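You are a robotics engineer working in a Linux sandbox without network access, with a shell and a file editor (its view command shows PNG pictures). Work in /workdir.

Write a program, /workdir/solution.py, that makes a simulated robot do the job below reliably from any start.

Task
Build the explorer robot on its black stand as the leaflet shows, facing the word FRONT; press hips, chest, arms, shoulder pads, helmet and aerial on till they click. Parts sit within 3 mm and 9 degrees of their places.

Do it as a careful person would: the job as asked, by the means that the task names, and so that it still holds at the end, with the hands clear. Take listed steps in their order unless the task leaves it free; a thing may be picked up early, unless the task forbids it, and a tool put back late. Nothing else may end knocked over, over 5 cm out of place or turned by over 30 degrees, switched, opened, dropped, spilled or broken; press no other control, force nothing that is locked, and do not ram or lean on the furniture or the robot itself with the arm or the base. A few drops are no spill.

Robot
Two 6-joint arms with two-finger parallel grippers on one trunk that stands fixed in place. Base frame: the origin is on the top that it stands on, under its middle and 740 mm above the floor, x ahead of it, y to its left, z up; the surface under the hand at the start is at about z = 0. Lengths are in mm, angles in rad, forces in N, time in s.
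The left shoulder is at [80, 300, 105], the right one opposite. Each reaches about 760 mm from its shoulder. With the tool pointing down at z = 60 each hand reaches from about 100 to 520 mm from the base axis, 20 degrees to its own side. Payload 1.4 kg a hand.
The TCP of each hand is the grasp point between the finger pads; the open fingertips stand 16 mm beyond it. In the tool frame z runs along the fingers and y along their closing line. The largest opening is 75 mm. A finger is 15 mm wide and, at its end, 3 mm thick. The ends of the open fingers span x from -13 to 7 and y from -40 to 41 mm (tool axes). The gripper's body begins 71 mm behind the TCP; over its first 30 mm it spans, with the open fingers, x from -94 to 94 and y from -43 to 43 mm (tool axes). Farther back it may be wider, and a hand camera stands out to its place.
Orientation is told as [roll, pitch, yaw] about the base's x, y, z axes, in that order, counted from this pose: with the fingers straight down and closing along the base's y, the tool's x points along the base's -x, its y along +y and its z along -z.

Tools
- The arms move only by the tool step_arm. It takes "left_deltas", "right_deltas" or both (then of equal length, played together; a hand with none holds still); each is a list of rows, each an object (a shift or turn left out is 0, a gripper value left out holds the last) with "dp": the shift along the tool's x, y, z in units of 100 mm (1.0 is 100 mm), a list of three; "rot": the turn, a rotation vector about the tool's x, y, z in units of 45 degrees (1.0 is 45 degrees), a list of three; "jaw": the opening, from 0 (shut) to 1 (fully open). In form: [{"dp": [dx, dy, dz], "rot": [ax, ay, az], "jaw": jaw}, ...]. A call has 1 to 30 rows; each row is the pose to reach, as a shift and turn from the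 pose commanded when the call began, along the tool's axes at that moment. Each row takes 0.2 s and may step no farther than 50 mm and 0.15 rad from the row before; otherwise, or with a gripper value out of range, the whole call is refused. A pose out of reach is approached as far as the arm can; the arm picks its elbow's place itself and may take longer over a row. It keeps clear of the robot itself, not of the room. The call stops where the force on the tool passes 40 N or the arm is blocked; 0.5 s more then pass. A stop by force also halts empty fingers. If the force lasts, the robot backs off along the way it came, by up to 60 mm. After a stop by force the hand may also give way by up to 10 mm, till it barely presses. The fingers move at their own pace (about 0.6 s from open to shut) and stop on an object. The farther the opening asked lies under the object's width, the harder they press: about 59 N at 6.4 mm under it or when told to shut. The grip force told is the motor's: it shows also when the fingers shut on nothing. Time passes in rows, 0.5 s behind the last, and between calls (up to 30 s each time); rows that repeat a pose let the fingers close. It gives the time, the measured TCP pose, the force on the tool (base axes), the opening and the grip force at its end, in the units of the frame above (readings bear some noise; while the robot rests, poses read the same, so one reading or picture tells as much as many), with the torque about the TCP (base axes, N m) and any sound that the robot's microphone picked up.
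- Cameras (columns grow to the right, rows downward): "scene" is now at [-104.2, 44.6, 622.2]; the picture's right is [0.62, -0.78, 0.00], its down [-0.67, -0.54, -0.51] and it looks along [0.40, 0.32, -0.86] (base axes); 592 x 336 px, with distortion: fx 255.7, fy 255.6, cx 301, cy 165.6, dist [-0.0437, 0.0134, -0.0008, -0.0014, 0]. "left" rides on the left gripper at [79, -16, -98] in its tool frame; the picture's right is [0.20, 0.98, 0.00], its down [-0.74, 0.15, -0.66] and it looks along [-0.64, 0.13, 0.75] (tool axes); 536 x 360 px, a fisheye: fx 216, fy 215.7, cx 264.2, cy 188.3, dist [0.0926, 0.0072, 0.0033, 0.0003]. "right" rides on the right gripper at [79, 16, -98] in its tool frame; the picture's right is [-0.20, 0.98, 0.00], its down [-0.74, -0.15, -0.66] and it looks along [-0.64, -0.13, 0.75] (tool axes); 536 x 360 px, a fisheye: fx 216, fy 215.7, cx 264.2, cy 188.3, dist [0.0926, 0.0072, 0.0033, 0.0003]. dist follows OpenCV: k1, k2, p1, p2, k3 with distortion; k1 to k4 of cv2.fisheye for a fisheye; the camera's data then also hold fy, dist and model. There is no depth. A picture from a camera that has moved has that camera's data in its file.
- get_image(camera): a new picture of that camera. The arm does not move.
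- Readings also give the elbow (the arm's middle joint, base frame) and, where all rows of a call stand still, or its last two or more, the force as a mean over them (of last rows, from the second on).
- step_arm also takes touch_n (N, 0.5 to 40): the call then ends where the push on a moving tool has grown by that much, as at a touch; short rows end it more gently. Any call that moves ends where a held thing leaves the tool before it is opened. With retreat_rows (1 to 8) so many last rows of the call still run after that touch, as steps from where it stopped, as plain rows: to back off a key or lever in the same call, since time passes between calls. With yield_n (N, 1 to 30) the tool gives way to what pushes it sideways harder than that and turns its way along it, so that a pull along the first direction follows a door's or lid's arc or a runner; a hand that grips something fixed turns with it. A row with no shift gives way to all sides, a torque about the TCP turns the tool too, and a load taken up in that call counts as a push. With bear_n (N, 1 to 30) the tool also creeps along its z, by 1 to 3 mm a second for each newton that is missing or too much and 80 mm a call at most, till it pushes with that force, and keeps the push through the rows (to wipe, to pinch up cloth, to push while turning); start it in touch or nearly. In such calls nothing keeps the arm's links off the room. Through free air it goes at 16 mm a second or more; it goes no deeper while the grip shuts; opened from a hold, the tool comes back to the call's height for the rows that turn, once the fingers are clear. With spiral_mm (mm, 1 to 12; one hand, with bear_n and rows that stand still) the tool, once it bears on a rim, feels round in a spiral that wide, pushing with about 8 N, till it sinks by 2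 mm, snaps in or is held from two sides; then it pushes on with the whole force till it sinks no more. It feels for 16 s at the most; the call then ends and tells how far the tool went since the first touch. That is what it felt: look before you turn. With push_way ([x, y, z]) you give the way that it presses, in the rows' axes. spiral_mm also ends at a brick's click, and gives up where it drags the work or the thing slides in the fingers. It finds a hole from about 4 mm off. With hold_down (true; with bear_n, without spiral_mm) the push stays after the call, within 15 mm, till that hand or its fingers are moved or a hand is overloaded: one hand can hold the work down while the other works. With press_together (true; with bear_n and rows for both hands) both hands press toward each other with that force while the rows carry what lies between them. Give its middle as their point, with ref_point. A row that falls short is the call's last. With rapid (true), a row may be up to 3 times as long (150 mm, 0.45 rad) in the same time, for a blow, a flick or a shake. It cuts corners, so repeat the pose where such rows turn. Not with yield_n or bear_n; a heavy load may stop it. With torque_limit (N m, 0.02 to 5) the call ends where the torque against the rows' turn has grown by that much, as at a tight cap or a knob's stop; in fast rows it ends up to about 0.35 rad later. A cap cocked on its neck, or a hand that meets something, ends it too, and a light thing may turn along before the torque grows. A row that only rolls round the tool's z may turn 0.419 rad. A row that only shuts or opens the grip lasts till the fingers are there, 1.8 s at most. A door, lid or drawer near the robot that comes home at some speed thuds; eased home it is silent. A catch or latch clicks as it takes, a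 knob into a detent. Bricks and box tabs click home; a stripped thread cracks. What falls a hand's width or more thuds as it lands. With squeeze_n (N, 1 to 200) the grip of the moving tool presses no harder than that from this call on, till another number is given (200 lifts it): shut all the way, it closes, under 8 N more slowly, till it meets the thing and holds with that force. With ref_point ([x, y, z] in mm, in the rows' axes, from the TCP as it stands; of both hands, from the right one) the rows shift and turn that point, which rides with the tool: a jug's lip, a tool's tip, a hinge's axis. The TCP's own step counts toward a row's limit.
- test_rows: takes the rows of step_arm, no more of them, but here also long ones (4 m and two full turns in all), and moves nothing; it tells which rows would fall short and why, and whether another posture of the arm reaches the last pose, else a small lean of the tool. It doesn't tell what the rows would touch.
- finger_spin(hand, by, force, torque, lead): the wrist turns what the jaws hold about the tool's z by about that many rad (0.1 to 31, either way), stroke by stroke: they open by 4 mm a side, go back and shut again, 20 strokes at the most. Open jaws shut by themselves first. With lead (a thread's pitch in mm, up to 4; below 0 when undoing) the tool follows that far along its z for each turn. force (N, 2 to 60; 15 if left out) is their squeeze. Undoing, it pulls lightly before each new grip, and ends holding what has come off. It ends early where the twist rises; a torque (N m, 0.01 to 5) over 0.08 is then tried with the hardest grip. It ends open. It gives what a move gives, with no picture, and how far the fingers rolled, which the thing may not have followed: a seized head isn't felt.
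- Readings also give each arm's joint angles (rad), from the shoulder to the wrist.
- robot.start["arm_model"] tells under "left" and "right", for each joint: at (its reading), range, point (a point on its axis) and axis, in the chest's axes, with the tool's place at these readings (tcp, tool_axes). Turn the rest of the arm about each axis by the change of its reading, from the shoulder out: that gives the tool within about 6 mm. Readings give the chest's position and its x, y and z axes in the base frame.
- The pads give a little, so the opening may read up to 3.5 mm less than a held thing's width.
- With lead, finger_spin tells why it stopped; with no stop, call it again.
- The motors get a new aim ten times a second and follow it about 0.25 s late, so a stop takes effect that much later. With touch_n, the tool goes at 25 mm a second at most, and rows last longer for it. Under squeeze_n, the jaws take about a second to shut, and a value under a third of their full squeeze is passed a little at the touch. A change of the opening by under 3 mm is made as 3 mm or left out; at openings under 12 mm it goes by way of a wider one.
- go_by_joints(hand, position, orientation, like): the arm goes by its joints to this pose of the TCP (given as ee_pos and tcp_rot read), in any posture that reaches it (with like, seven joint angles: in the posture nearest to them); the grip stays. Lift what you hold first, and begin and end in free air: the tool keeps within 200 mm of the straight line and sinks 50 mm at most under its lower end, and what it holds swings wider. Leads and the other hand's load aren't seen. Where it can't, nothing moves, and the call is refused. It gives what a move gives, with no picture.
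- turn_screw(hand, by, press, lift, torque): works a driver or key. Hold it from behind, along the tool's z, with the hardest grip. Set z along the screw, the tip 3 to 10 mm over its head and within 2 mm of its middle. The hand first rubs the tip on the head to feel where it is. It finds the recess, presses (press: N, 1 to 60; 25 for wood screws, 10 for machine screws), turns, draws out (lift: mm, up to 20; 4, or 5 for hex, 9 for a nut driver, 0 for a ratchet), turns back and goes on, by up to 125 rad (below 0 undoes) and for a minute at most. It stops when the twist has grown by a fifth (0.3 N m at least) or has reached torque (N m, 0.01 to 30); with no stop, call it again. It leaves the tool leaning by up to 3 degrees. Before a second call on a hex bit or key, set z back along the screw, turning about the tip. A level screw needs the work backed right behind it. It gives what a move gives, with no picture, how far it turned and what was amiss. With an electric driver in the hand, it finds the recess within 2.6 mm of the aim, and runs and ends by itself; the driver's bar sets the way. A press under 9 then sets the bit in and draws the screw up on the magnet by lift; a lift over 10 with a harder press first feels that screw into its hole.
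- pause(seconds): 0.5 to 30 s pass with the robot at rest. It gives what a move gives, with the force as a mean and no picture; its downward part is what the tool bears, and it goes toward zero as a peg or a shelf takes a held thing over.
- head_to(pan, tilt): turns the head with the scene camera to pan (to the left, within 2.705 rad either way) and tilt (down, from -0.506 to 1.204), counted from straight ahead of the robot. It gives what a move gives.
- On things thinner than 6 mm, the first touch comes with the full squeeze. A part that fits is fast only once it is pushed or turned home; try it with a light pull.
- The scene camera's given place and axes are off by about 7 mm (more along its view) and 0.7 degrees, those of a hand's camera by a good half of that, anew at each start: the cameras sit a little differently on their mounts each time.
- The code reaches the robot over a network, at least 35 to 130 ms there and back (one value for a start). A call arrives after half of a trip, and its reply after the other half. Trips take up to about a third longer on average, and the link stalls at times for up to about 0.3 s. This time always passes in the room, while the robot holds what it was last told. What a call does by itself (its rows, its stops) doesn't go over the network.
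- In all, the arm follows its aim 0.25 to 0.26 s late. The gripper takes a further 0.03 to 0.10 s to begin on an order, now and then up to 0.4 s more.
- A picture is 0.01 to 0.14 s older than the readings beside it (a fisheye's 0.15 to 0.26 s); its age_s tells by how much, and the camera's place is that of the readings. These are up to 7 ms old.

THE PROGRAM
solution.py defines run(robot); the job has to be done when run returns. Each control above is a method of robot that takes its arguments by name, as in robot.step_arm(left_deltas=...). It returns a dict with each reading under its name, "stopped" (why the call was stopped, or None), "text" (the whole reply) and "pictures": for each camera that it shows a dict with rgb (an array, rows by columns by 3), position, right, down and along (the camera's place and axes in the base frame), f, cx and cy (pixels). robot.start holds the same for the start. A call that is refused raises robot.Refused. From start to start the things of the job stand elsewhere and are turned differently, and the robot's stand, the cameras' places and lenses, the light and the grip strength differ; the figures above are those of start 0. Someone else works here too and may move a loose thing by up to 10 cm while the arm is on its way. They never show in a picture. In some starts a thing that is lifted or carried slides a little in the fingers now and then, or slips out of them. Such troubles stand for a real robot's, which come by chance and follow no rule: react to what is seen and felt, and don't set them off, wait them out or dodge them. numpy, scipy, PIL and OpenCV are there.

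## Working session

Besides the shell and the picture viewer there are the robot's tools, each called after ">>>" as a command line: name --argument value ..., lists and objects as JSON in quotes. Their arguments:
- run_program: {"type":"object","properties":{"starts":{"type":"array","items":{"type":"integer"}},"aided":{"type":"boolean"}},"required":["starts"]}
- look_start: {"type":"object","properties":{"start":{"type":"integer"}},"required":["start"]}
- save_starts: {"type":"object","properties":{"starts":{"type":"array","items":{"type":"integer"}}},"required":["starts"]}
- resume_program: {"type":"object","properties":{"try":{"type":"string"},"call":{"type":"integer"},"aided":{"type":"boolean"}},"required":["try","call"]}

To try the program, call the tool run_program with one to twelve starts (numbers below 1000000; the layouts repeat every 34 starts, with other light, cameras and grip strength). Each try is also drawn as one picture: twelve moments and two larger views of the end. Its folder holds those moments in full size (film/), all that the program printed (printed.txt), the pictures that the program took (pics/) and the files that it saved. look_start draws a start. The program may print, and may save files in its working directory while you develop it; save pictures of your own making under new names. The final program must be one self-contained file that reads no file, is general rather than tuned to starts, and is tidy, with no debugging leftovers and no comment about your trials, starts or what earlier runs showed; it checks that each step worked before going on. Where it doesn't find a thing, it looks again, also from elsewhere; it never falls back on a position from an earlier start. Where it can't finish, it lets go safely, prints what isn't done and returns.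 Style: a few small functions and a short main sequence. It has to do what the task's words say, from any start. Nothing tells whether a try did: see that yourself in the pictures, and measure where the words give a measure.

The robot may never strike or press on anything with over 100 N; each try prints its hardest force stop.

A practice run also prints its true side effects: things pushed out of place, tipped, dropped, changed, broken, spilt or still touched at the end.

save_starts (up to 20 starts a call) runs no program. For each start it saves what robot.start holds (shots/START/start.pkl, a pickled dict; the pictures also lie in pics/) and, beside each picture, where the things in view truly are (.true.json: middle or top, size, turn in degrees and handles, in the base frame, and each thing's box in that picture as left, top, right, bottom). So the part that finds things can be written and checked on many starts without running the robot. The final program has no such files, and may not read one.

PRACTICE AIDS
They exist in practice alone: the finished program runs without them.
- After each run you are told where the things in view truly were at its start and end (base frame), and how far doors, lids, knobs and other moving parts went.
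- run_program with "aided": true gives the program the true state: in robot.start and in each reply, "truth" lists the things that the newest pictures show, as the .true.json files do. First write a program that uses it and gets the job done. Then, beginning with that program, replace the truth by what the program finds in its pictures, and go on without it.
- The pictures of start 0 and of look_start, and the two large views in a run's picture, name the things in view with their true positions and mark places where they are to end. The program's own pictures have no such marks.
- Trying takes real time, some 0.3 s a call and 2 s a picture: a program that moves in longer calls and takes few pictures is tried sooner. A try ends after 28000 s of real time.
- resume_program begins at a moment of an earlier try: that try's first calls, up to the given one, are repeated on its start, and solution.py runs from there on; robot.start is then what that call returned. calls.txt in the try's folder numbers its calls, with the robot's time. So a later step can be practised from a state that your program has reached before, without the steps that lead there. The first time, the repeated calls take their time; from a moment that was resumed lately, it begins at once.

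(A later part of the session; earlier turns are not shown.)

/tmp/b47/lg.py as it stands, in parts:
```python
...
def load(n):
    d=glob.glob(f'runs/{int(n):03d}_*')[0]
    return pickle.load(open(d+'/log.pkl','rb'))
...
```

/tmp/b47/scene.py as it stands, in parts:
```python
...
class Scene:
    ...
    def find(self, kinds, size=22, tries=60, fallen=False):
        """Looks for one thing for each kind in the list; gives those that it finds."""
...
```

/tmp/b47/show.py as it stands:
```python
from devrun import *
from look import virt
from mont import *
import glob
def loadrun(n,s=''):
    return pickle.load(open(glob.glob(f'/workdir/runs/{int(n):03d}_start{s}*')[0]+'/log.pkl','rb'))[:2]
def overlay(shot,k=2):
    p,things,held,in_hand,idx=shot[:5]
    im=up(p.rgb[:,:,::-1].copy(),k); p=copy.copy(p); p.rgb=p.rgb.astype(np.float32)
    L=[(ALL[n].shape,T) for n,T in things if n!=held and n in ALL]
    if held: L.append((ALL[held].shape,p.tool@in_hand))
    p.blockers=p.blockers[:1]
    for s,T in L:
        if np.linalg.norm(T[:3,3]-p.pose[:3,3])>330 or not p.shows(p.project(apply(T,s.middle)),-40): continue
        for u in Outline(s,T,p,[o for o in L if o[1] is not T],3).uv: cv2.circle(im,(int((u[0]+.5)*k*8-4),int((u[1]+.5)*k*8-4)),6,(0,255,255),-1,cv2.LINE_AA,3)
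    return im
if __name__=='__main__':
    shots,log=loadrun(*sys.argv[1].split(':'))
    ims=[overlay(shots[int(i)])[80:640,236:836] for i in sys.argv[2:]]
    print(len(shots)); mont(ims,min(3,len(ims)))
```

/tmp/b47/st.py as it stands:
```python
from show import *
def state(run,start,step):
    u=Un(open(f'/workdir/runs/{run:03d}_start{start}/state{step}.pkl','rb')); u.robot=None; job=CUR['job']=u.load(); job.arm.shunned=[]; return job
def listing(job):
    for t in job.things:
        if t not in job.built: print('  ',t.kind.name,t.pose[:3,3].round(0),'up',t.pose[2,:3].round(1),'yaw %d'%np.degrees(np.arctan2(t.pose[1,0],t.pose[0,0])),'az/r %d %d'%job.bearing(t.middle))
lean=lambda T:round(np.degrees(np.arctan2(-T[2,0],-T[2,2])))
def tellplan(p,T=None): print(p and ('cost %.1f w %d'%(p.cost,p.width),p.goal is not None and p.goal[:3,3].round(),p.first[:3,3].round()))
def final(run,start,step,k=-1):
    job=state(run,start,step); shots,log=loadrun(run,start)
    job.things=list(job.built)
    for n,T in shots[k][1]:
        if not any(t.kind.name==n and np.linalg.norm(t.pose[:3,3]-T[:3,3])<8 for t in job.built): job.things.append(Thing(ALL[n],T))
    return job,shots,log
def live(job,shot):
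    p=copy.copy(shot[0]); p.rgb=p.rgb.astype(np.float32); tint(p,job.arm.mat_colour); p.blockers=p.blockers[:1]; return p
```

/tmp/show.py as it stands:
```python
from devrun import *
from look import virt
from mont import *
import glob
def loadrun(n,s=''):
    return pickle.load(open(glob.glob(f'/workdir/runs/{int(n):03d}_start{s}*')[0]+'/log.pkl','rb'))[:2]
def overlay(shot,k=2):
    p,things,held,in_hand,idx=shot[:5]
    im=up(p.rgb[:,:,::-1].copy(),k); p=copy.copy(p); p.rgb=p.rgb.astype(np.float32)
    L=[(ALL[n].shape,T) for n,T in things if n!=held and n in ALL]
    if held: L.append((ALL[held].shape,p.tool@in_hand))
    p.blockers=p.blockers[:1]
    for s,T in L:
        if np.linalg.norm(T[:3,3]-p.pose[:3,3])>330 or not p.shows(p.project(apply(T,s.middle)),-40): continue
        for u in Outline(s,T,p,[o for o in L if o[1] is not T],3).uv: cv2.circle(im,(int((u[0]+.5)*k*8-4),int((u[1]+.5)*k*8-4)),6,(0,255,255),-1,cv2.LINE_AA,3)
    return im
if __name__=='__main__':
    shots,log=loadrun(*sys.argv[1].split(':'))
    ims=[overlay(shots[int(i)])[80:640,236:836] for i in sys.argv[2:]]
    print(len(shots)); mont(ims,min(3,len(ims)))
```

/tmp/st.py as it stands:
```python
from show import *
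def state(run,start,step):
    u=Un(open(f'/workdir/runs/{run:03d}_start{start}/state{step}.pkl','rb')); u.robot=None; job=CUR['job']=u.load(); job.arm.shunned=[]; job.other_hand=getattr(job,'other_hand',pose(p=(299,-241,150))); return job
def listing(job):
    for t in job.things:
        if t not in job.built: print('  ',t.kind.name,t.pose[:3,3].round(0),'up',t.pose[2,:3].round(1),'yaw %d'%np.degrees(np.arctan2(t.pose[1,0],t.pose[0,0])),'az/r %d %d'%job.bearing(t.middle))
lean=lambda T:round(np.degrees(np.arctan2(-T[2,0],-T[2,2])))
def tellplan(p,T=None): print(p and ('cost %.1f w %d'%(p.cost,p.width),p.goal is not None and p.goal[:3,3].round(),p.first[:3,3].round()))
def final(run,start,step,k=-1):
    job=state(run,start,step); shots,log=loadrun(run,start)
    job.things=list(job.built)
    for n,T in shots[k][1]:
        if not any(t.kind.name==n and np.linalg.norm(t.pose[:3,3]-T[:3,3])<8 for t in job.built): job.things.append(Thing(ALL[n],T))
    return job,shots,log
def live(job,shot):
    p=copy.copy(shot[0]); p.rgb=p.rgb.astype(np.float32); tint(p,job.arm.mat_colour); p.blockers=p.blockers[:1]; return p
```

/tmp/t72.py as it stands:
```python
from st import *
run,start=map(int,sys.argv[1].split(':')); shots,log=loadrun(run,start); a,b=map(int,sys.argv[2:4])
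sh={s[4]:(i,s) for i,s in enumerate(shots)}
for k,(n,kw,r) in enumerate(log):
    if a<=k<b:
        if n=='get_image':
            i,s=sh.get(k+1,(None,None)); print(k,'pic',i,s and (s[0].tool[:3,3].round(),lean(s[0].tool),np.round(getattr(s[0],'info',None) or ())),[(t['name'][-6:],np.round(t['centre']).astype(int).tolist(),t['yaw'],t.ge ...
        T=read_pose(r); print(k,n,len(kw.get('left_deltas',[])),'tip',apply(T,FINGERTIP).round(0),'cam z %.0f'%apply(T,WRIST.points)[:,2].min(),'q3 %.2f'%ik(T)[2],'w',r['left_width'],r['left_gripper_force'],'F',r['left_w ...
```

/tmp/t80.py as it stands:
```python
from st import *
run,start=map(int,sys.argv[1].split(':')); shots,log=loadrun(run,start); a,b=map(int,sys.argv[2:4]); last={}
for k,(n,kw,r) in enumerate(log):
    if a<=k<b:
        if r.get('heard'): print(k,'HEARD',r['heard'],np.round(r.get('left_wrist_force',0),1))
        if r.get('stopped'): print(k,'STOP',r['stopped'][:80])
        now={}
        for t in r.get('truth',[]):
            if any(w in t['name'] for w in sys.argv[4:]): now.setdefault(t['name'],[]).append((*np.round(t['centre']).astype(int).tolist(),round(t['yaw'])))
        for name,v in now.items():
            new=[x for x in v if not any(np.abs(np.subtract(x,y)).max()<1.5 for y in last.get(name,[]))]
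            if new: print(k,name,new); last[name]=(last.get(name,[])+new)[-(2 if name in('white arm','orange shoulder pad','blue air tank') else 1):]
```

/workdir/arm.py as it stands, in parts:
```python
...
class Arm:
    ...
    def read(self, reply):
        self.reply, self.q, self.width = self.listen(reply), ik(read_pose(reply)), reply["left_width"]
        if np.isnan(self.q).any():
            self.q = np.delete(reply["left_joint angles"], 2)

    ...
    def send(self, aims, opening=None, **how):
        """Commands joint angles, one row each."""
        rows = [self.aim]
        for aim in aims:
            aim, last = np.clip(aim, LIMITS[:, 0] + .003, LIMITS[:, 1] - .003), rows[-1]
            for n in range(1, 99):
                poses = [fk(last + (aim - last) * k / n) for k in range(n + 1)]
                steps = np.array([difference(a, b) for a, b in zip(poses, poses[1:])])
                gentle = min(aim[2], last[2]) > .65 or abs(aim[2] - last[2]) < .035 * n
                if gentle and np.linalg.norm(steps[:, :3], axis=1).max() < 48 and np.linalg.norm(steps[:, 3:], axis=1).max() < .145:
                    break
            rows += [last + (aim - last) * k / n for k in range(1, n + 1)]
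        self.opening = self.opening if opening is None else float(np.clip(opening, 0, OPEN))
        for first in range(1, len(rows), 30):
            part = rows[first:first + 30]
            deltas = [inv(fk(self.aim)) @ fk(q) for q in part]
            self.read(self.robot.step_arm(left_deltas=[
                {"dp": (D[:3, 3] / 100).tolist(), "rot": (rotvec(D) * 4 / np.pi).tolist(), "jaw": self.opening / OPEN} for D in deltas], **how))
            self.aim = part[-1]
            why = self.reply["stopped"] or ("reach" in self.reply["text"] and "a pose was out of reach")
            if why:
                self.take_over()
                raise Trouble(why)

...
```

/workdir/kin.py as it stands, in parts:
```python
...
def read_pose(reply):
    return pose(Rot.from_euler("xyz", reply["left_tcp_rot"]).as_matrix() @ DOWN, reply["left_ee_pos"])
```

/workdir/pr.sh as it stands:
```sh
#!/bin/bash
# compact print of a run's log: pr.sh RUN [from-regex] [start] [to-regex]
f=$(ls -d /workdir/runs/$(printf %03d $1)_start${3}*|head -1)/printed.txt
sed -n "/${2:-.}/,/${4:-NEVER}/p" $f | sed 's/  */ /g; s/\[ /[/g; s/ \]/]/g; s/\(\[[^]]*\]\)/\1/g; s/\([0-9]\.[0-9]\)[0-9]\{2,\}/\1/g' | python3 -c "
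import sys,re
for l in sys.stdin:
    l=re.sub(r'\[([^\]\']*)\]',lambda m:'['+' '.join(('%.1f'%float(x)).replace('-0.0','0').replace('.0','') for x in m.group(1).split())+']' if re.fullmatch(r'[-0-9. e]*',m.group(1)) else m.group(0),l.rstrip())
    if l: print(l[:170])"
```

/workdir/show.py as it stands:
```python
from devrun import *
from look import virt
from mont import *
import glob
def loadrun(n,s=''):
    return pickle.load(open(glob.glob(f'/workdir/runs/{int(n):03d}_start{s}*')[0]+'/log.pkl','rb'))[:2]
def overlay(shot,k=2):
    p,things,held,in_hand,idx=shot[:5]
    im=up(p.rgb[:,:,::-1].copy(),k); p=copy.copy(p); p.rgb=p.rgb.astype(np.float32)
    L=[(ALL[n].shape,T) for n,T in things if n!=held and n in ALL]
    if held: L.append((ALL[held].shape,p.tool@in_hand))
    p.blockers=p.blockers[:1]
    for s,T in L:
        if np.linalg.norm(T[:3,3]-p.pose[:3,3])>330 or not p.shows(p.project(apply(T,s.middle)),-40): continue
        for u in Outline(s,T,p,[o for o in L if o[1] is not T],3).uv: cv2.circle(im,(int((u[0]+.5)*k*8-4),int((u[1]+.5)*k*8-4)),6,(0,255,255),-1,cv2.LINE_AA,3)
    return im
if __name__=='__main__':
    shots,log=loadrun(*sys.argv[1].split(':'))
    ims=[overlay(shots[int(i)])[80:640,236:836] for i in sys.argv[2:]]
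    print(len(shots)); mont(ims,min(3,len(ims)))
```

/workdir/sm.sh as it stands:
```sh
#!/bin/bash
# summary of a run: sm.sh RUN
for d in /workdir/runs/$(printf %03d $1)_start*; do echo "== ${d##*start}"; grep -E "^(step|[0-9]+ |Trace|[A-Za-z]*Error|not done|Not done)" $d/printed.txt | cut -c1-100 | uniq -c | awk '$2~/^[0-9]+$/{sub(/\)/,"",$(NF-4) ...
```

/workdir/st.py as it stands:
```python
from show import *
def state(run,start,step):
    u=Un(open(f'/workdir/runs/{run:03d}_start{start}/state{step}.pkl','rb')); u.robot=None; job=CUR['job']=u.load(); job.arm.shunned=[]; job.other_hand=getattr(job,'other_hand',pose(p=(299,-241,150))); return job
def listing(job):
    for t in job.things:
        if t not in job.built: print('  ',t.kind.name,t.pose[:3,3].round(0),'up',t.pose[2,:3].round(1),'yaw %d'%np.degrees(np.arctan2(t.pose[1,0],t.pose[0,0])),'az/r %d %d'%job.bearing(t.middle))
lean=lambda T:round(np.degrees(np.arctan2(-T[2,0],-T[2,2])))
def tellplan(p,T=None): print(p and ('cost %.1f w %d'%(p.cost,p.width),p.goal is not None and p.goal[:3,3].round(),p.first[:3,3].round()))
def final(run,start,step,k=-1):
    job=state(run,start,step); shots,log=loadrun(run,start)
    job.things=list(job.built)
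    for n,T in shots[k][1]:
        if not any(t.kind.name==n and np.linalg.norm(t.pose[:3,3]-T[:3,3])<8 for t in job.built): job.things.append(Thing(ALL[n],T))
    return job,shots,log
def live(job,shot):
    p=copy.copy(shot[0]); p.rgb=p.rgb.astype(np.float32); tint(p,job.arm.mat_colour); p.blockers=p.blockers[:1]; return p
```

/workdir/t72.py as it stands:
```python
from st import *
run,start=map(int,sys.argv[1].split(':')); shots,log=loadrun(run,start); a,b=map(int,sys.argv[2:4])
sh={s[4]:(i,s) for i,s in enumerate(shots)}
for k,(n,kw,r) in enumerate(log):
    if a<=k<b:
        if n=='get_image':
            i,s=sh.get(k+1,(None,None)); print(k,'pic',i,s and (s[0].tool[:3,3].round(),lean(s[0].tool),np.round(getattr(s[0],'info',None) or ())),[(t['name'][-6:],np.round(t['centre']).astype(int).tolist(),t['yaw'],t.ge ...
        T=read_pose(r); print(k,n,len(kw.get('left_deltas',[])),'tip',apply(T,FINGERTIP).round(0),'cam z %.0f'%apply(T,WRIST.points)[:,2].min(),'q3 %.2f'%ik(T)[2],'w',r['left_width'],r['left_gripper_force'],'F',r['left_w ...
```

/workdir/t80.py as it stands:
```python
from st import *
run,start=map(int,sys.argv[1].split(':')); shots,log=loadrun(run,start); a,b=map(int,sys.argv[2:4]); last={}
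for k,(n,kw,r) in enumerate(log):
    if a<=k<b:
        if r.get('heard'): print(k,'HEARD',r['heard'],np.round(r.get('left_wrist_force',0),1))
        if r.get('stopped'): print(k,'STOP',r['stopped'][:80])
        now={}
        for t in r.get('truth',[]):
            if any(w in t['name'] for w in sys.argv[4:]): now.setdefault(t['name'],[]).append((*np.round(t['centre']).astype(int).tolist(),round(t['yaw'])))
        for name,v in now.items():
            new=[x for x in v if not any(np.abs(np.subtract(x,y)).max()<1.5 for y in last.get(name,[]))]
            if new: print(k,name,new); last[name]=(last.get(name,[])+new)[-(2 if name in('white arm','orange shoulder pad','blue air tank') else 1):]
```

```bash
cd /workdir; ./sm.sh 53 | cut -c1-200; ./pr.sh 53 "^13 back" 15 | head -24; ./pr.sh 53 "^13 back" 17 | head -14; python3 - <<'E'
from st import *
for run,st in ((53,15),(53,17)):
    shots,log=loadrun(run,st); n_=0
    for k,(n,kw,r) in enumerate(log):
        if n=='step_arm' and ('reach' in r['text'] or r['stopped']):
            i=r['text'].find('reach'); print(k,np.delete(r['left_joint angles'],2),r['left_ee_pos'],r['right_ee_pos'],r['right_elbow'],r['stopped'],r['text'][i:i+200].split('\n')[0] if i>0 else ''); n_+=1
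            if n_>4: break
E
```

```text
== 15
0:27 1:44 2:61 
    step 3: the shin or a part near it is not where it was
3:111 4:129 5:146 6:163 
    step 7: stopped in row 9 (left hand): the held thing left the tool; the commanded pose is now the me
7:222 8:239 9:264 
    step 10: the helmet or a part near it is not where it was
10:390 11:436 12:459 13:501 
    step 14: stopped in row 12 (left hand): the held thing left the tool; the commanded pose is now the

    step 14: stopped in row 27 (left hand): the arm was blocked (arm near the other arm); the commanded

    step 14: a pose was out of reach x4

    step 14: stopped in row 29 (left hand): the arm was blocked (arm near the other arm); the commanded

    step 14: a pose was out of reach x3

== 16
0:27 1:45 2:63 3:81 4:99 5:116 6:134 7:192 8:210 9:235 
    step 10: a straight move is out of reach
10:345 11:406 12:430 13:467 
    step 14: stopped in row 19 (left hand): the held thing left the tool; the commanded pose is now the
14:521 
    step 15: a straight move is out of reach
15:584 16:611 17:636 18:659 19:678 
    step 20: the grip on the flag is wrong

    step 20: the flag does not find its place

    step 20: the flag cannot be brought to its place

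== 17
0:27 1:45 2:76 3:94 
    step 4: stopped in row 7 (left hand): the held thing left the tool; the commanded pose is now the me
4:186 5:204 6:221 7:314 8:332 9:356 
    step 10: stopped in row 30 (left hand): the held thing left the tool; the commanded pose is now the
10:449 11:494 12:517 13:541 
    step 14: stopped in row 23 (left hand): the held thing left the tool; the commanded pose is now the

    step 14: a pose was out of reach x9

== 18
0:27 1:45 2:63 3:81 4:99 5:116 6:133 7:191 8:210 9:235 10:294 11:340 12:365 13:408 14:427 15:451 16:469 17:492 
    step 18: stopped in row 9 (left hand): the held thing left the tool; the commanded pose is now the m

    step 18: the grip on the aerial is wrong x2
18:655 19:674 
13 backpack (call 501) wall 795 cpu 185
 plan 4.4 w 59 lean 20.0
 seen backpack 0.46 [-0.1 -0.1 0 0 0 0.2]
 gripped -0.9 share 0.46 in hand [0.5 -0.2 -0.9 0.2 0 -0.3]
step 14: stopped in row 12 (left hand): the held thing left the tool; the commanded pose is now the measured one
found 23 missing [] [('backpack', 59.0, -205.0, [-0.0, -1.0, -0.0]), ('tank', 454.0, -2.0, [-0.8, 0.6, -0.0])]
 plan 1.7 w 59 lean 28.24
step 14: stopped in row 27 (left hand): the arm was blocked (arm near the other arm); the commanded pose is now the measured one
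found 23 missing [] []
 plan 3.8 w 59 lean 15.92
step 14: a pose was out of reach
 STRAYS [0 0 0 0 0.1 0]
found 23 missing [] []
 plan 6.2 w 59 lean 35.92
step 14: a pose was out of reach
found 23 missing [] []
 plan 8.1 w 59 lean 15.88
step 14: a pose was out of reach
found 23 missing [] []
 plan 10.5 w 59 lean 35.75
step 14: a pose was out of reach
found 23 missing [] []
 plan 13.5 w 59 lean 19.38
step 14: stopped in row 29 (left hand): the arm was blocked (arm near the other arm); the commanded pose is now the measured one
13 backpack (call 541) wall 841 cpu 185
 plan 5.3 w 59 lean 28.0
 seen backpack 0.37 [0 -0.1 0 0 0 -0.1]
 gripped -0.8 share 0.48 in hand [-0.7 0.1 0.2 -0.3 -0.1 -0.3]
step 14: stopped in row 23 (left hand): the held thing left the tool; the commanded pose is now the measured one
found 23 missing [] [('backpack', 60.0, -201.0, [-0.0, -1.0, -0.0]), ('tank', 297.0, 57.0, [-0.8, 0.6, 0.0])]
 plan 2.0 w 59 lean 25.63
step 14: a pose was out of reach
found 23 missing [] []
 plan 4.6 w 59 lean 33.26
step 14: a pose was out of reach
found 23 missing [] []
 plan 5.9 w 59 lean 13.3
step 14: a pose was out of reach
1 [0.009 0.442 1.312 1.398 1.559 0.014] [398.5, 293.6, 118.5] [300.0, -269.2, 126.4] [96.8, -295.0, 367.9] stopped in row 3 (right hand): the arm was blocked (forearm on something outside); the commanded pose is now the measured one 
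169 [-0.426  0.187  1.477  0.908  1.82   0.482] [429.7, 491.3, 178.8] [296.6, -264.6, 127.8] [97.0, -294.1, 368.0] stopped in row 9 (left hand): the held thing left the tool; the commanded pose is now the measured one 
507 [ 0.85  -0.321  1.677  1.197  1.587  0.049] [232.2, 105.0, 241.8] [295.1, -264.4, 127.7] [97.0, -294.1, 368.0] stopped in row 12 (left hand): the held thing left the tool; the commanded pose is now the measured one 
537 [ 1.265  0.473  0.901  0.867  1.796 -0.094] [257.0, -189.5, 266.4] [294.5, -264.2, 127.9] [97.0, -294.1, 368.0] stopped in row 27 (left hand): the arm was blocked (arm near the other arm); the commanded pose is now the measured one reach, approached as far as the arm can: row 26 (row 26: the arm would meet the other arm; short by 8.0 mm and 0.017 rad)
566 [ 1.353  0.784  0.738  1.093  1.545 -0.044] [172.8, -219.1, 134.2] [292.4, -266.5, 127.9] [97.0, -294.1, 368.0] None reach, approached as far as the arm can: row 2 (row 2: the arm would meet the other arm; short by 25.0 mm and 0.052 rad)
1 [0.009 0.44  1.312 1.4   1.559 0.016] [397.9, 294.3, 118.6] [297.5, -260.5, 126.1] [96.0, -294.1, 369.2] stopped in row 3 (right hand): the arm was blocked (forearm on something outside); the commanded pose is now the measured one 
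100 [-0.168  0.417  1.178  0.953  1.236 -0.545] [534.5, 346.7, 181.8] [296.4, -260.5, 125.9] [96.0, -294.1, 369.2] stopped in row 7 (left hand): the held thing left the tool; the commanded pose is now the measured one 
376 [-0.093 -0.063  1.686  0.752  2.068  0.7  ] [442.4, 390.2, 224.0] [295.4, -260.4, 126.0] [96.0, -294.1, 369.2] stopped in row 30 (left hand): the held thing left the tool; the commanded pose is now the measured one 
548 [ 0.634 -0.106  1.449  1.25   1.576  0.052] [304.8, 117.8, 253.4] [294.9, -260.3, 126.0] [96.0, -294.1, 369.2] stopped in row 23 (left hand): the held thing left the tool; the commanded pose is now the measured one 
579 [ 1.51   0.623  1.18   0.871  1.548 -0.023] [87.3, -194.8, 87.5] [294.8, -260.7, 125.9] [96.0, -294.1, 369.2] None reach, approached as far as the arm can: row 20 (row 20: the arm would meet the robot's body; short by 6.0 mm and 0.017 rad)
```

View /workdir/runs/053_start18/film.png

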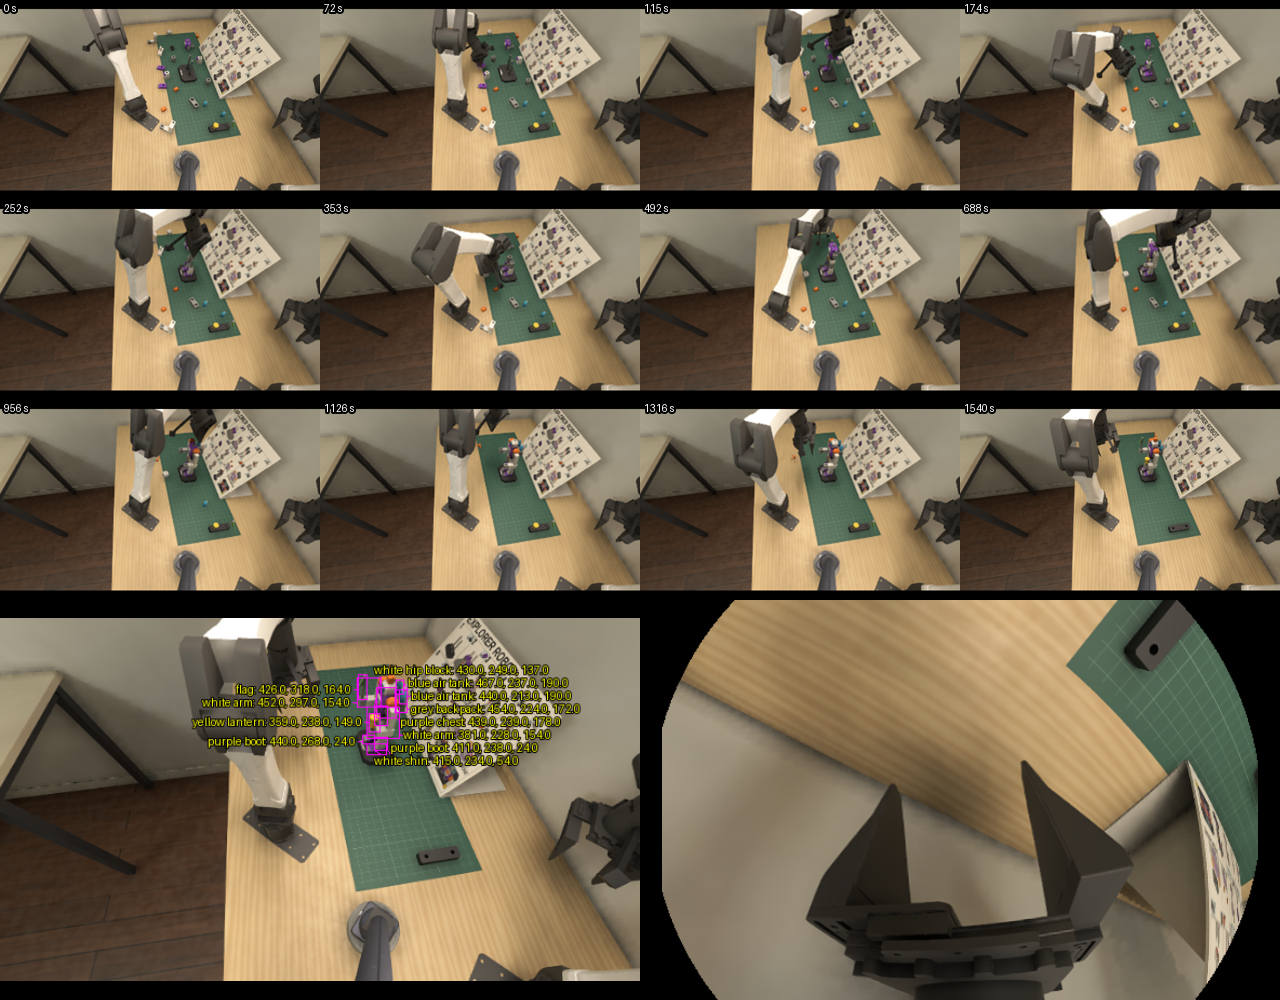

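```bash
cd /workdir && python3 t80.py 53:18 674 700 flag; python3 t72.py 53:18 686 700 flag | cut -c1-170; ./pr.sh 53 "^19 flag" 16 | head -60
```

```text
674 flag [(236, -78, 47, -135)]
678 flag [(231, -70, 49, -178)]
680 flag [(231, -69, 96, -178)]
681 flag [(441, 299, 314, -178)]
682 flag [(426, 319, 202, -177)]
684 flag [(425, 318, 189, -177)]
686 flag [(429, 318, 176, -177)]
687 flag [(429, 318, 168, -177)]
689 flag [(427, 318, 165, -177)]
686 step_arm 20 tip [447. 317. 203.] cam z 255 q3 1.24 w 6.9 60.1 F [-1.2, 0.1, -1.1]  
687 step_arm 10 tip [448. 318. 194.] cam z 250 q3 1.24 w 6.9 59.9 F [-0.8, 0.4, 0.7]  
688 pic 199 (array([430., 322., 204.]), 25, array([  2., 419.])) [('flag', [429, 318, 168], -177.0, 2)]
689 step_arm 4 tip [443. 318. 193.] cam z 241 q3 1.38 w 6.9 60.6 F [1.7, -0.1, 1.2]  
690 step_arm 2 tip [443. 318. 193.] cam z 241 q3 1.38 w 15.8 0.1 F [1.5, 0.1, 1.6]  
691 step_arm 8 tip [443. 318. 233.] cam z 282 q3 1.12 w 15.8 0.1 F [-2.1, 0.8, -1.0]  
692 pic 200 (array([424., 322., 242.]), 28, array([  3., 348.])) [('flag', [426, 318, 164], -177.0, 2)]
693 step_arm 21 tip [291. 414. 169.] cam z 253 q3 1.68 w 75.0 0.0 F [0.2, 0.8, 0.0]  
19 flag (call 678) wall 1104 cpu 220
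 plan 1.6 w 8 lean 35.37
 seen flag 0.11 [1.2 1.2 0 1.1 0.4 -3.6]
step 20: the grip on the flag is wrong
found 23 missing [] [('flag', 252.0, -69.0, [0.1, -0.1, 1.0])]
 plan 10.5 w 8 lean 49.98
 seen flag 0.17 [1.2 1.2 -0.1 1.3 -0.5 -0.9]
 gripped -1.2 share 0.14 in hand [-1.6 0.4 0.5 -0.6 0.1 0.2]
 H 0.17 62.0
 S 0.15 170.6 [0 -0.1 0.8] at [-2.4 -2 19.5] rot [0.1 0.1 0.4]
 H 0.23 61.3
 S 0.2 132.5 [0 0 0.5] at [-0.1 -2.6 4.8] rot [0 0.1 0.3]
 engaged [-0.1 0.3 -0.5] [0.5 0.9 -0.3] [-1.4 -0.7 2.1]
 H 0.18 61.6
 S 0.17 135.2 [0 0 0.1] at [0.2 -3.2 5.8] rot [0 -0.1 0.1]
 engaged [-0.8 0 -1.2] [-0.4 0.5 -1] [-1.3 -0.8 3.7]
 H 0.18 61.9
 S 0.16 140.1 [-0.1 0 0.1] at [2 -1.8 6.8] rot [0.1 -0.3 0.1]
 engaged [0.9 1.8 -1] [1.2 2.3 -0.9] [-1.7 0.2 3.4]
 H 0.21 62.3
 S 0.18 133.9 [0 -0.1 -0.2] at [0.2 -4.3 5.8] rot [-0.3 -0.2 0.1]
 engaged [-1.9 0.1 -1.1] [-1.4 0.6 -1] [-1.5 -0.2 3.6]
 H 0.18 61.6
 S 0.19 154.4 [-0.1 -0.1 -0.2] at [3.2 -5.3 7.4] rot [0.2 -0.1 0.2]
 engaged [1.4 -1.5 -0.9] [1.8 -0.7 -0.8] [-1.3 0.3 3.2]
 H 0.23 64.0
 S 0.17 146.6 [-0.1 -0.1 0] at [-0.9 -1.8 5.4] rot [-0.2 -0.7 0.4]
 engaged [-2.5 2.2 -0.8] [-2.2 2.8 -0.7] [-2 -0.1 3.2]
 H 0.2 65.6
 S 0.19 157.1 [0 0 -0.1] at [3.4 -0.8 5.6] rot [-0.1 -0.5 0.2]
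 engaged [1.8 2.8 -2.2] [1.8 3.4 -2.1] [-2 0.1 4.6]
 H 0.21 66.6
 S 0.18 139.1 [0 0 0] at [1.8 -0.8 5.6] rot [-0.1 0 -0.8]
 engaged [-3.3 1.1 -2.5] [-2.7 2.5 -2.3] [-1.5 -1.4 3.5]
step 20: the flag does not find its place
found 23 missing [] [('flag', 303.0, 386.0, [-0.1, -1.0, 0.0])]
step 20: the flag cannot be brought to its place
```

```bash
cd /workdir && cat > t88.py <<'E'
"""all carries and slips"""
from st import *
import glob
tot={}; 
for f in sorted(glob.glob('runs/0[3-9]*/log.pkl')):
    try: shots,log=pickle.load(open(f,'rb'))[:2]
    except Exception as e: continue
    t0=None; n_=0; S=[]
    for k,(n,kw,r) in enumerate(log):
        if n!='step_arm': continue
        hold=r['left_gripper_force']>25 and r['left_width']>2
        if r['stopped'] and 'left the tool' in r['stopped']:
            s=[s for s in shots if s[4]<=k][-1]; nm=next((x[2] for x in shots if k-8<x[4]<=k and x[2]),None)
            S.append('call %d t %.0f after %.1fs w %.0f F %.0f z %.0f row %s/%d'%(k,r['t'],r['t']-(t0 or r['t']),last['left_width'],last['left_gripper_force'],r['left_ee_pos'][2],r['stopped'].split()[3],len(kw['left_deltas'])))
        if hold and t0 is None: t0=r['t']; n_+=1
        if not hold: t0=None
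        last=r
    if n_>3 or S: print(f[5:16],n_,'carries',*S,sep=' | ')
    del shots,log
E
python3 t88.py
```

```text
032_start2/ | 5 | carries
033_start0/ | 21 | carries
033_start1/ | 25 | carries | call 268 t 511 after 4.4s w 37 F 47 z 200 row 6/30 | call 424 t 838 after 8.9s w 32 F 58 z 43 row 29/30
033_start3/ | 25 | carries
033_start5/ | 26 | carries
034_start0/ | 5 | carries
035_start2/ | 4 | carries
040_start0/ | 25 | carries
040_start10 | 27 | carries
040_start11 | 27 | carries
040_start12 | 20 | carries | call 523 t 1388 after 0.0s w 47 F 0 z 81 row 3/3
040_start5/ | 24 | carries
040_start9/ | 23 | carries
041_start10 | 4 | carries
042_start10 | 5 | carries
047_start10 | 5 | carries
051_start0/ | 38 | carries
051_start10 | 14 | carries
051_start12 | 20 | carries | call 176 t 396 after 0.0s w 32 F 6 z 39 row 13/22
051_start9/ | 13 | carries | call 160 t 344 after 0.0s w 32 F 5 z 45 row 8/22
052_start12 | 6 | carries | call 145 t 296 after 0.0s w 57 F 0 z 64 row 10/10
052_start13 | 26 | carries | call 120 t 236 after 1.9s w 24 F 57 z 64 row 5/6 | call 398 t 835 after 5.5s w 27 F 57 z 286 row 12/30
052_start14 | 30 | carries | call 104 t 211 after 5.0s w 25 F 52 z 179 row 11/23
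052_start9/ | 8 | carries | call 186 t 413 after 0.0s w 23 F 2 z 55 row 2/10
053_start15 | 20 | carries | call 169 t 361 after 4.6s w 31 F 57 z 179 row 9/23 | call 507 t 1066 after 5.6s w 58 F 58 z 242 row 12/30
053_start17 | 25 | carries | call 100 t 206 after 4.4s w 27 F 51 z 182 row 7/20 | call 376 t 800 after 16.3s w 32 F 51 z 224 row 30/30 | call 548 t 1162 after 7.6s w 58 F 51 z 253 row 23/30
053_start18 | 25 | carries | call 499 t 1074 after 5.2s w 15 F 40 z 239 row 9/30
```

```bash
cd /workdir && python3 t72.py 53:16 678 684 flag | cut -c1-200;  python3 - <<'E'
from st import *
for st_ in (16,18):
    shots,log=loadrun(53,st_); last=None
    for k,(n,kw,r) in enumerate(log):
        for t in r.get('truth',[]):
            if t['name']=='flag' and t!=last and k>670: print(st_,k,{a:b for a,b in t.items() if a not in('name','box','boxes')}); last=t; break
        if k>684: break
    print([ (i,s[4]) for i,s in enumerate(shots) if 672<s[4]<692])
E
```

```text
Traceback (most recent call last):
  File "/workdir/t72.py", line 2, in <module>
    run,start=map(int,sys.argv[1].split(':')); shots,log=loadrun(run,start); a,b=map(int,sys.argv[2:4])
                                                         ~~~~~~~^^^^^^^^^^^
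  File "/workdir/show.py", line 6, in loadrun
    return pickle.load(open(glob.glob(f'/workdir/runs/{int(n):03d}_start{s}*')[0]+'/log.pkl','rb'))[:2]
                       ~~~~^^^^^^^^^^^^^^^^^^^^^^^^^^^^^^^^^^^^^^^^^^^^^^^^^^^^^^^^^^^^^^^^^^^^^^^
FileNotFoundError: [Errno 2] No such file or directory: '/workdir/runs/053_start16/log.pkl'
Traceback (most recent call last):
  File "<stdin>", line 3, in <module>
  File "/workdir/show.py", line 6, in loadrun
    return pickle.load(open(glob.glob(f'/workdir/runs/{int(n):03d}_start{s}*')[0]+'/log.pkl','rb'))[:2]
                       ~~~~^^^^^^^^^^^^^^^^^^^^^^^^^^^^^^^^^^^^^^^^^^^^^^^^^^^^^^^^^^^^^^^^^^^^^^^
FileNotFoundError: [Errno 2] No such file or directory: '/workdir/runs/053_start16/log.pkl'
```

```bash
cd /workdir && ls runs/053_start16 runs/053_start16/pics | head -40; ls runs/053_start16/pics | wc -l; tail -5 runs/053_start16/calls.txt | cut -c1-200; ls runs/053_start16/pics | tail -4; python3 - <<'E'
from st import *
for st_ in (18,):
    shots,log=loadrun(53,st_); last=None
    for k,(n,kw,r) in enumerate(log):
        for t in r.get('truth',[]):
            if t['name']=='flag' and t!=last and k>672: print(st_,k,{a:b for a,b in t.items() if a not in('name','box','boxes','size')}); last=t; break
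        if k>681: break
    print([ (i,s[4]) for i,s in enumerate(shots) if 672<s[4]<694])
E
python3 show.py 53:18 195 196 197 198 199 200
```

```text
runs/053_start16:
pics
printed.txt
solution.py
state0.pkl
state1.pkl
state10.pkl
state11.pkl
state12.pkl
state13.pkl
state14.pkl
state15.pkl
state16.pkl
state17.pkl
state18.pkl
state19.pkl
state2.pkl
state3.pkl
state4.pkl
state5.pkl
state6.pkl
state7.pkl
state8.pkl
state9.pkl

runs/053_start16/pics:
000_left.json
000_left.png
000_right.json
000_right.png
000_scene.json
000_scene.png
005_left.json
005_left.png
008_left.json
008_left.png
010_left.json
010_left.png
012_left.json
012_left.png
508
856_left.json
856_left.png
858_left.json
858_left.png
18 673 {'centre': [236.0, -78.0, 47.0], 'yaw': -135.0, 'tilt': 3, 'foot_top_z': [2.0, 92.0]}
18 678 {'centre': [231.0, -70.0, 49.0], 'yaw': -178.0, 'tilt': 5, 'foot_top_z': [4.0, 95.0]}
18 680 {'centre': [231.0, -69.0, 96.0], 'yaw': -178.0, 'tilt': 5, 'foot_top_z': [50.0, 141.0]}
18 681 {'centre': [441.0, 299.0, 314.0], 'yaw': -178.0, 'tilt': 20, 'foot_top_z': [267.0, 362.0]}
18 682 {'centre': [426.0, 319.0, 202.0], 'yaw': -177.0, 'tilt': 2, 'foot_top_z': [158.0, 247.0]}
[(194, 674), (195, 677), (196, 680), (197, 684), (198, 686), (199, 689), (200, 693)]
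201tail: cannot open 'runs/053_start16/calls.txt' for reading: No such file or directory
```

View /workdir/v/a.png

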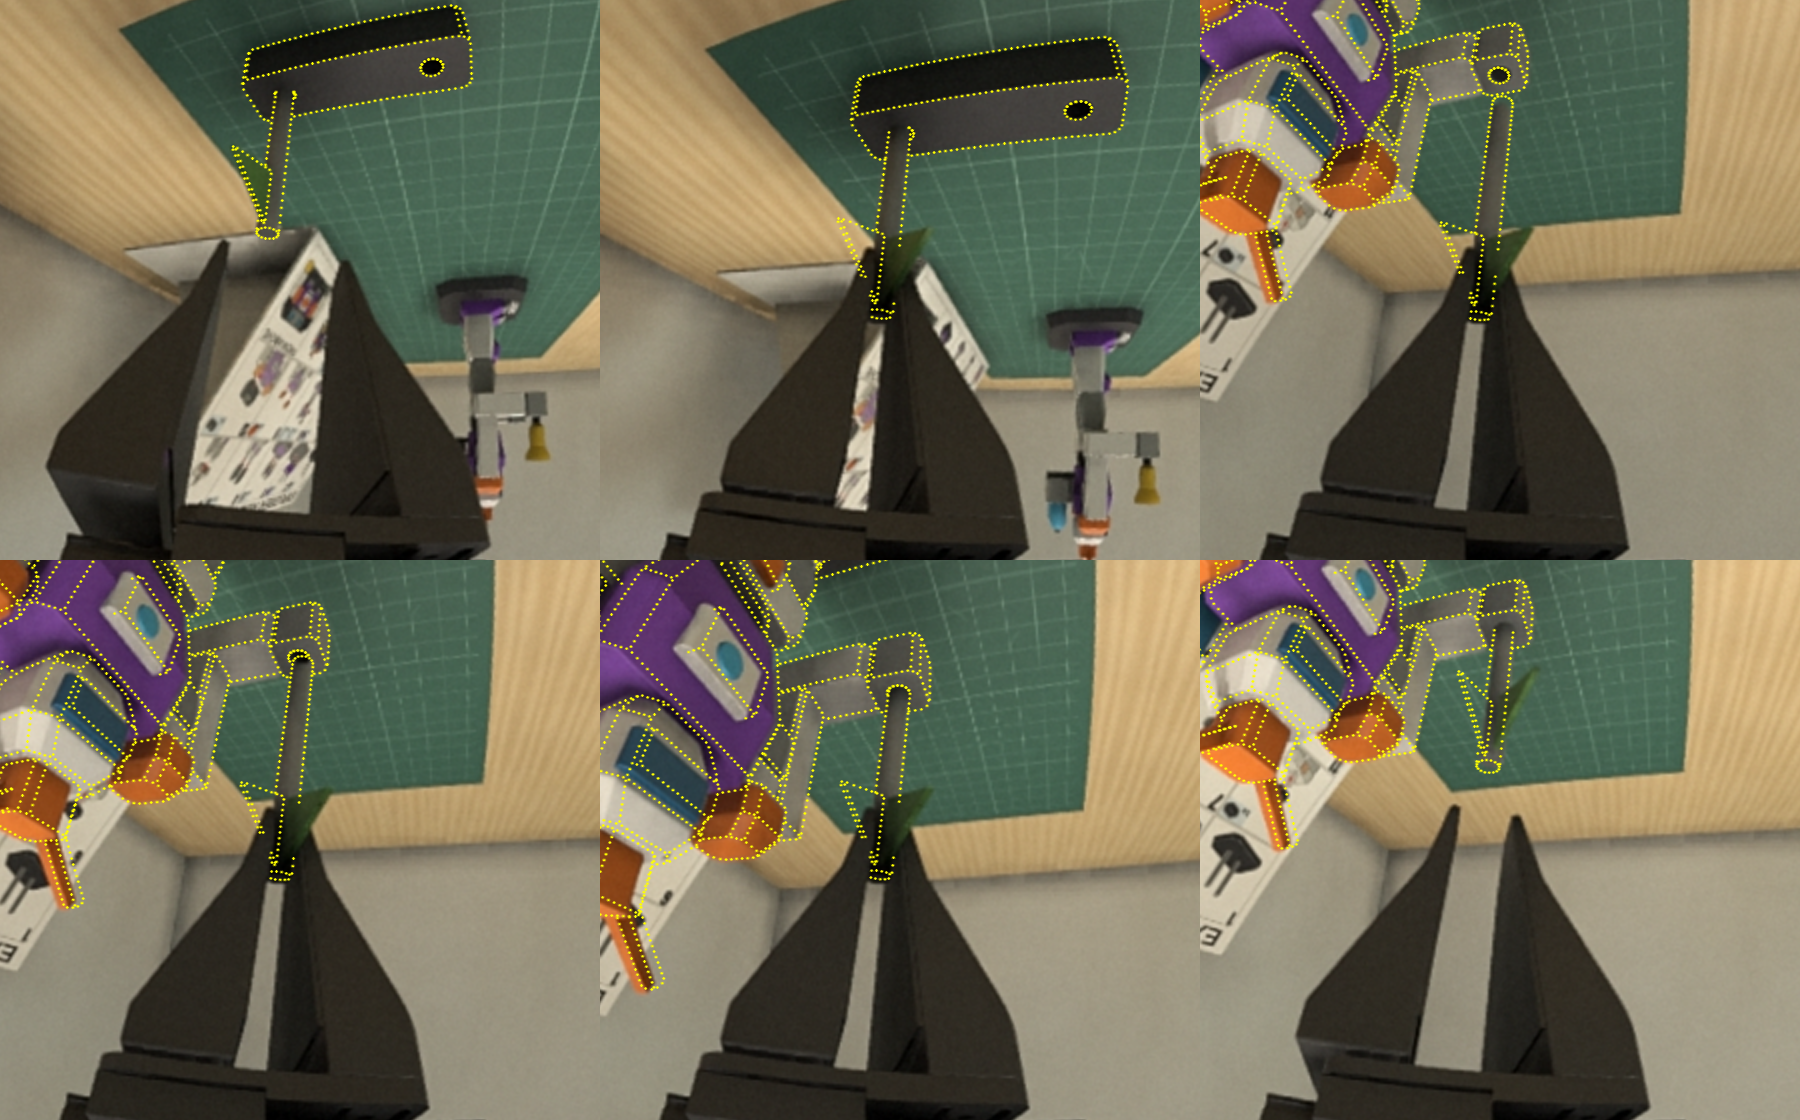

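```bash
cd /workdir && ls runs/053_start16/pics | grep png | awk -F_ '$1>=676 && $1<=730' | tr '\n' ' '; python3 - <<'E'
import cv2,numpy as np,glob,json
fs=[f for f in sorted(glob.glob('/workdir/runs/053_start16/pics/*left.png')) if 679<=int(f.split('/')[-1][:3])]
ids=[int(f.split('/')[-1][:3]) for f in fs]; print(ids)
sel=[fs[0],fs[1],fs[14],fs[15],fs[16],fs[17]]
ims=[cv2.resize(cv2.imread(f)[40:320,118:418],None,fx=1.7,fy=1.7,interpolation=cv2.INTER_CUBIC) for f in sel]
cv2.imwrite('/workdir/v/a.png',np.vstack([np.hstack(ims[:3]),np.hstack(ims[3:])]))
E
```

```text
677_left.png 680_left.png 691_left.png 694_left.png 697_left.png 701_left.png 703_left.png 706_left.png 714_left.png 717_left.png 720_left.png 725_left.png 727_left.png 730_left.png [680, 691, 694, 697, 701, 703, 706, 714, 717, 720, 725, 727, 730, 734, 737, 744, 746, 748, 750, 753, 756, 758, 760, 762, 764, 766, 768, 770, 772, 775, 778, 782, 784, 790, 795, 800, 805, 810, 815, 820, 832, 834, 836, 838, 840, 842, 844, 846, 848, 850, 852, 854, 856, 858]
```

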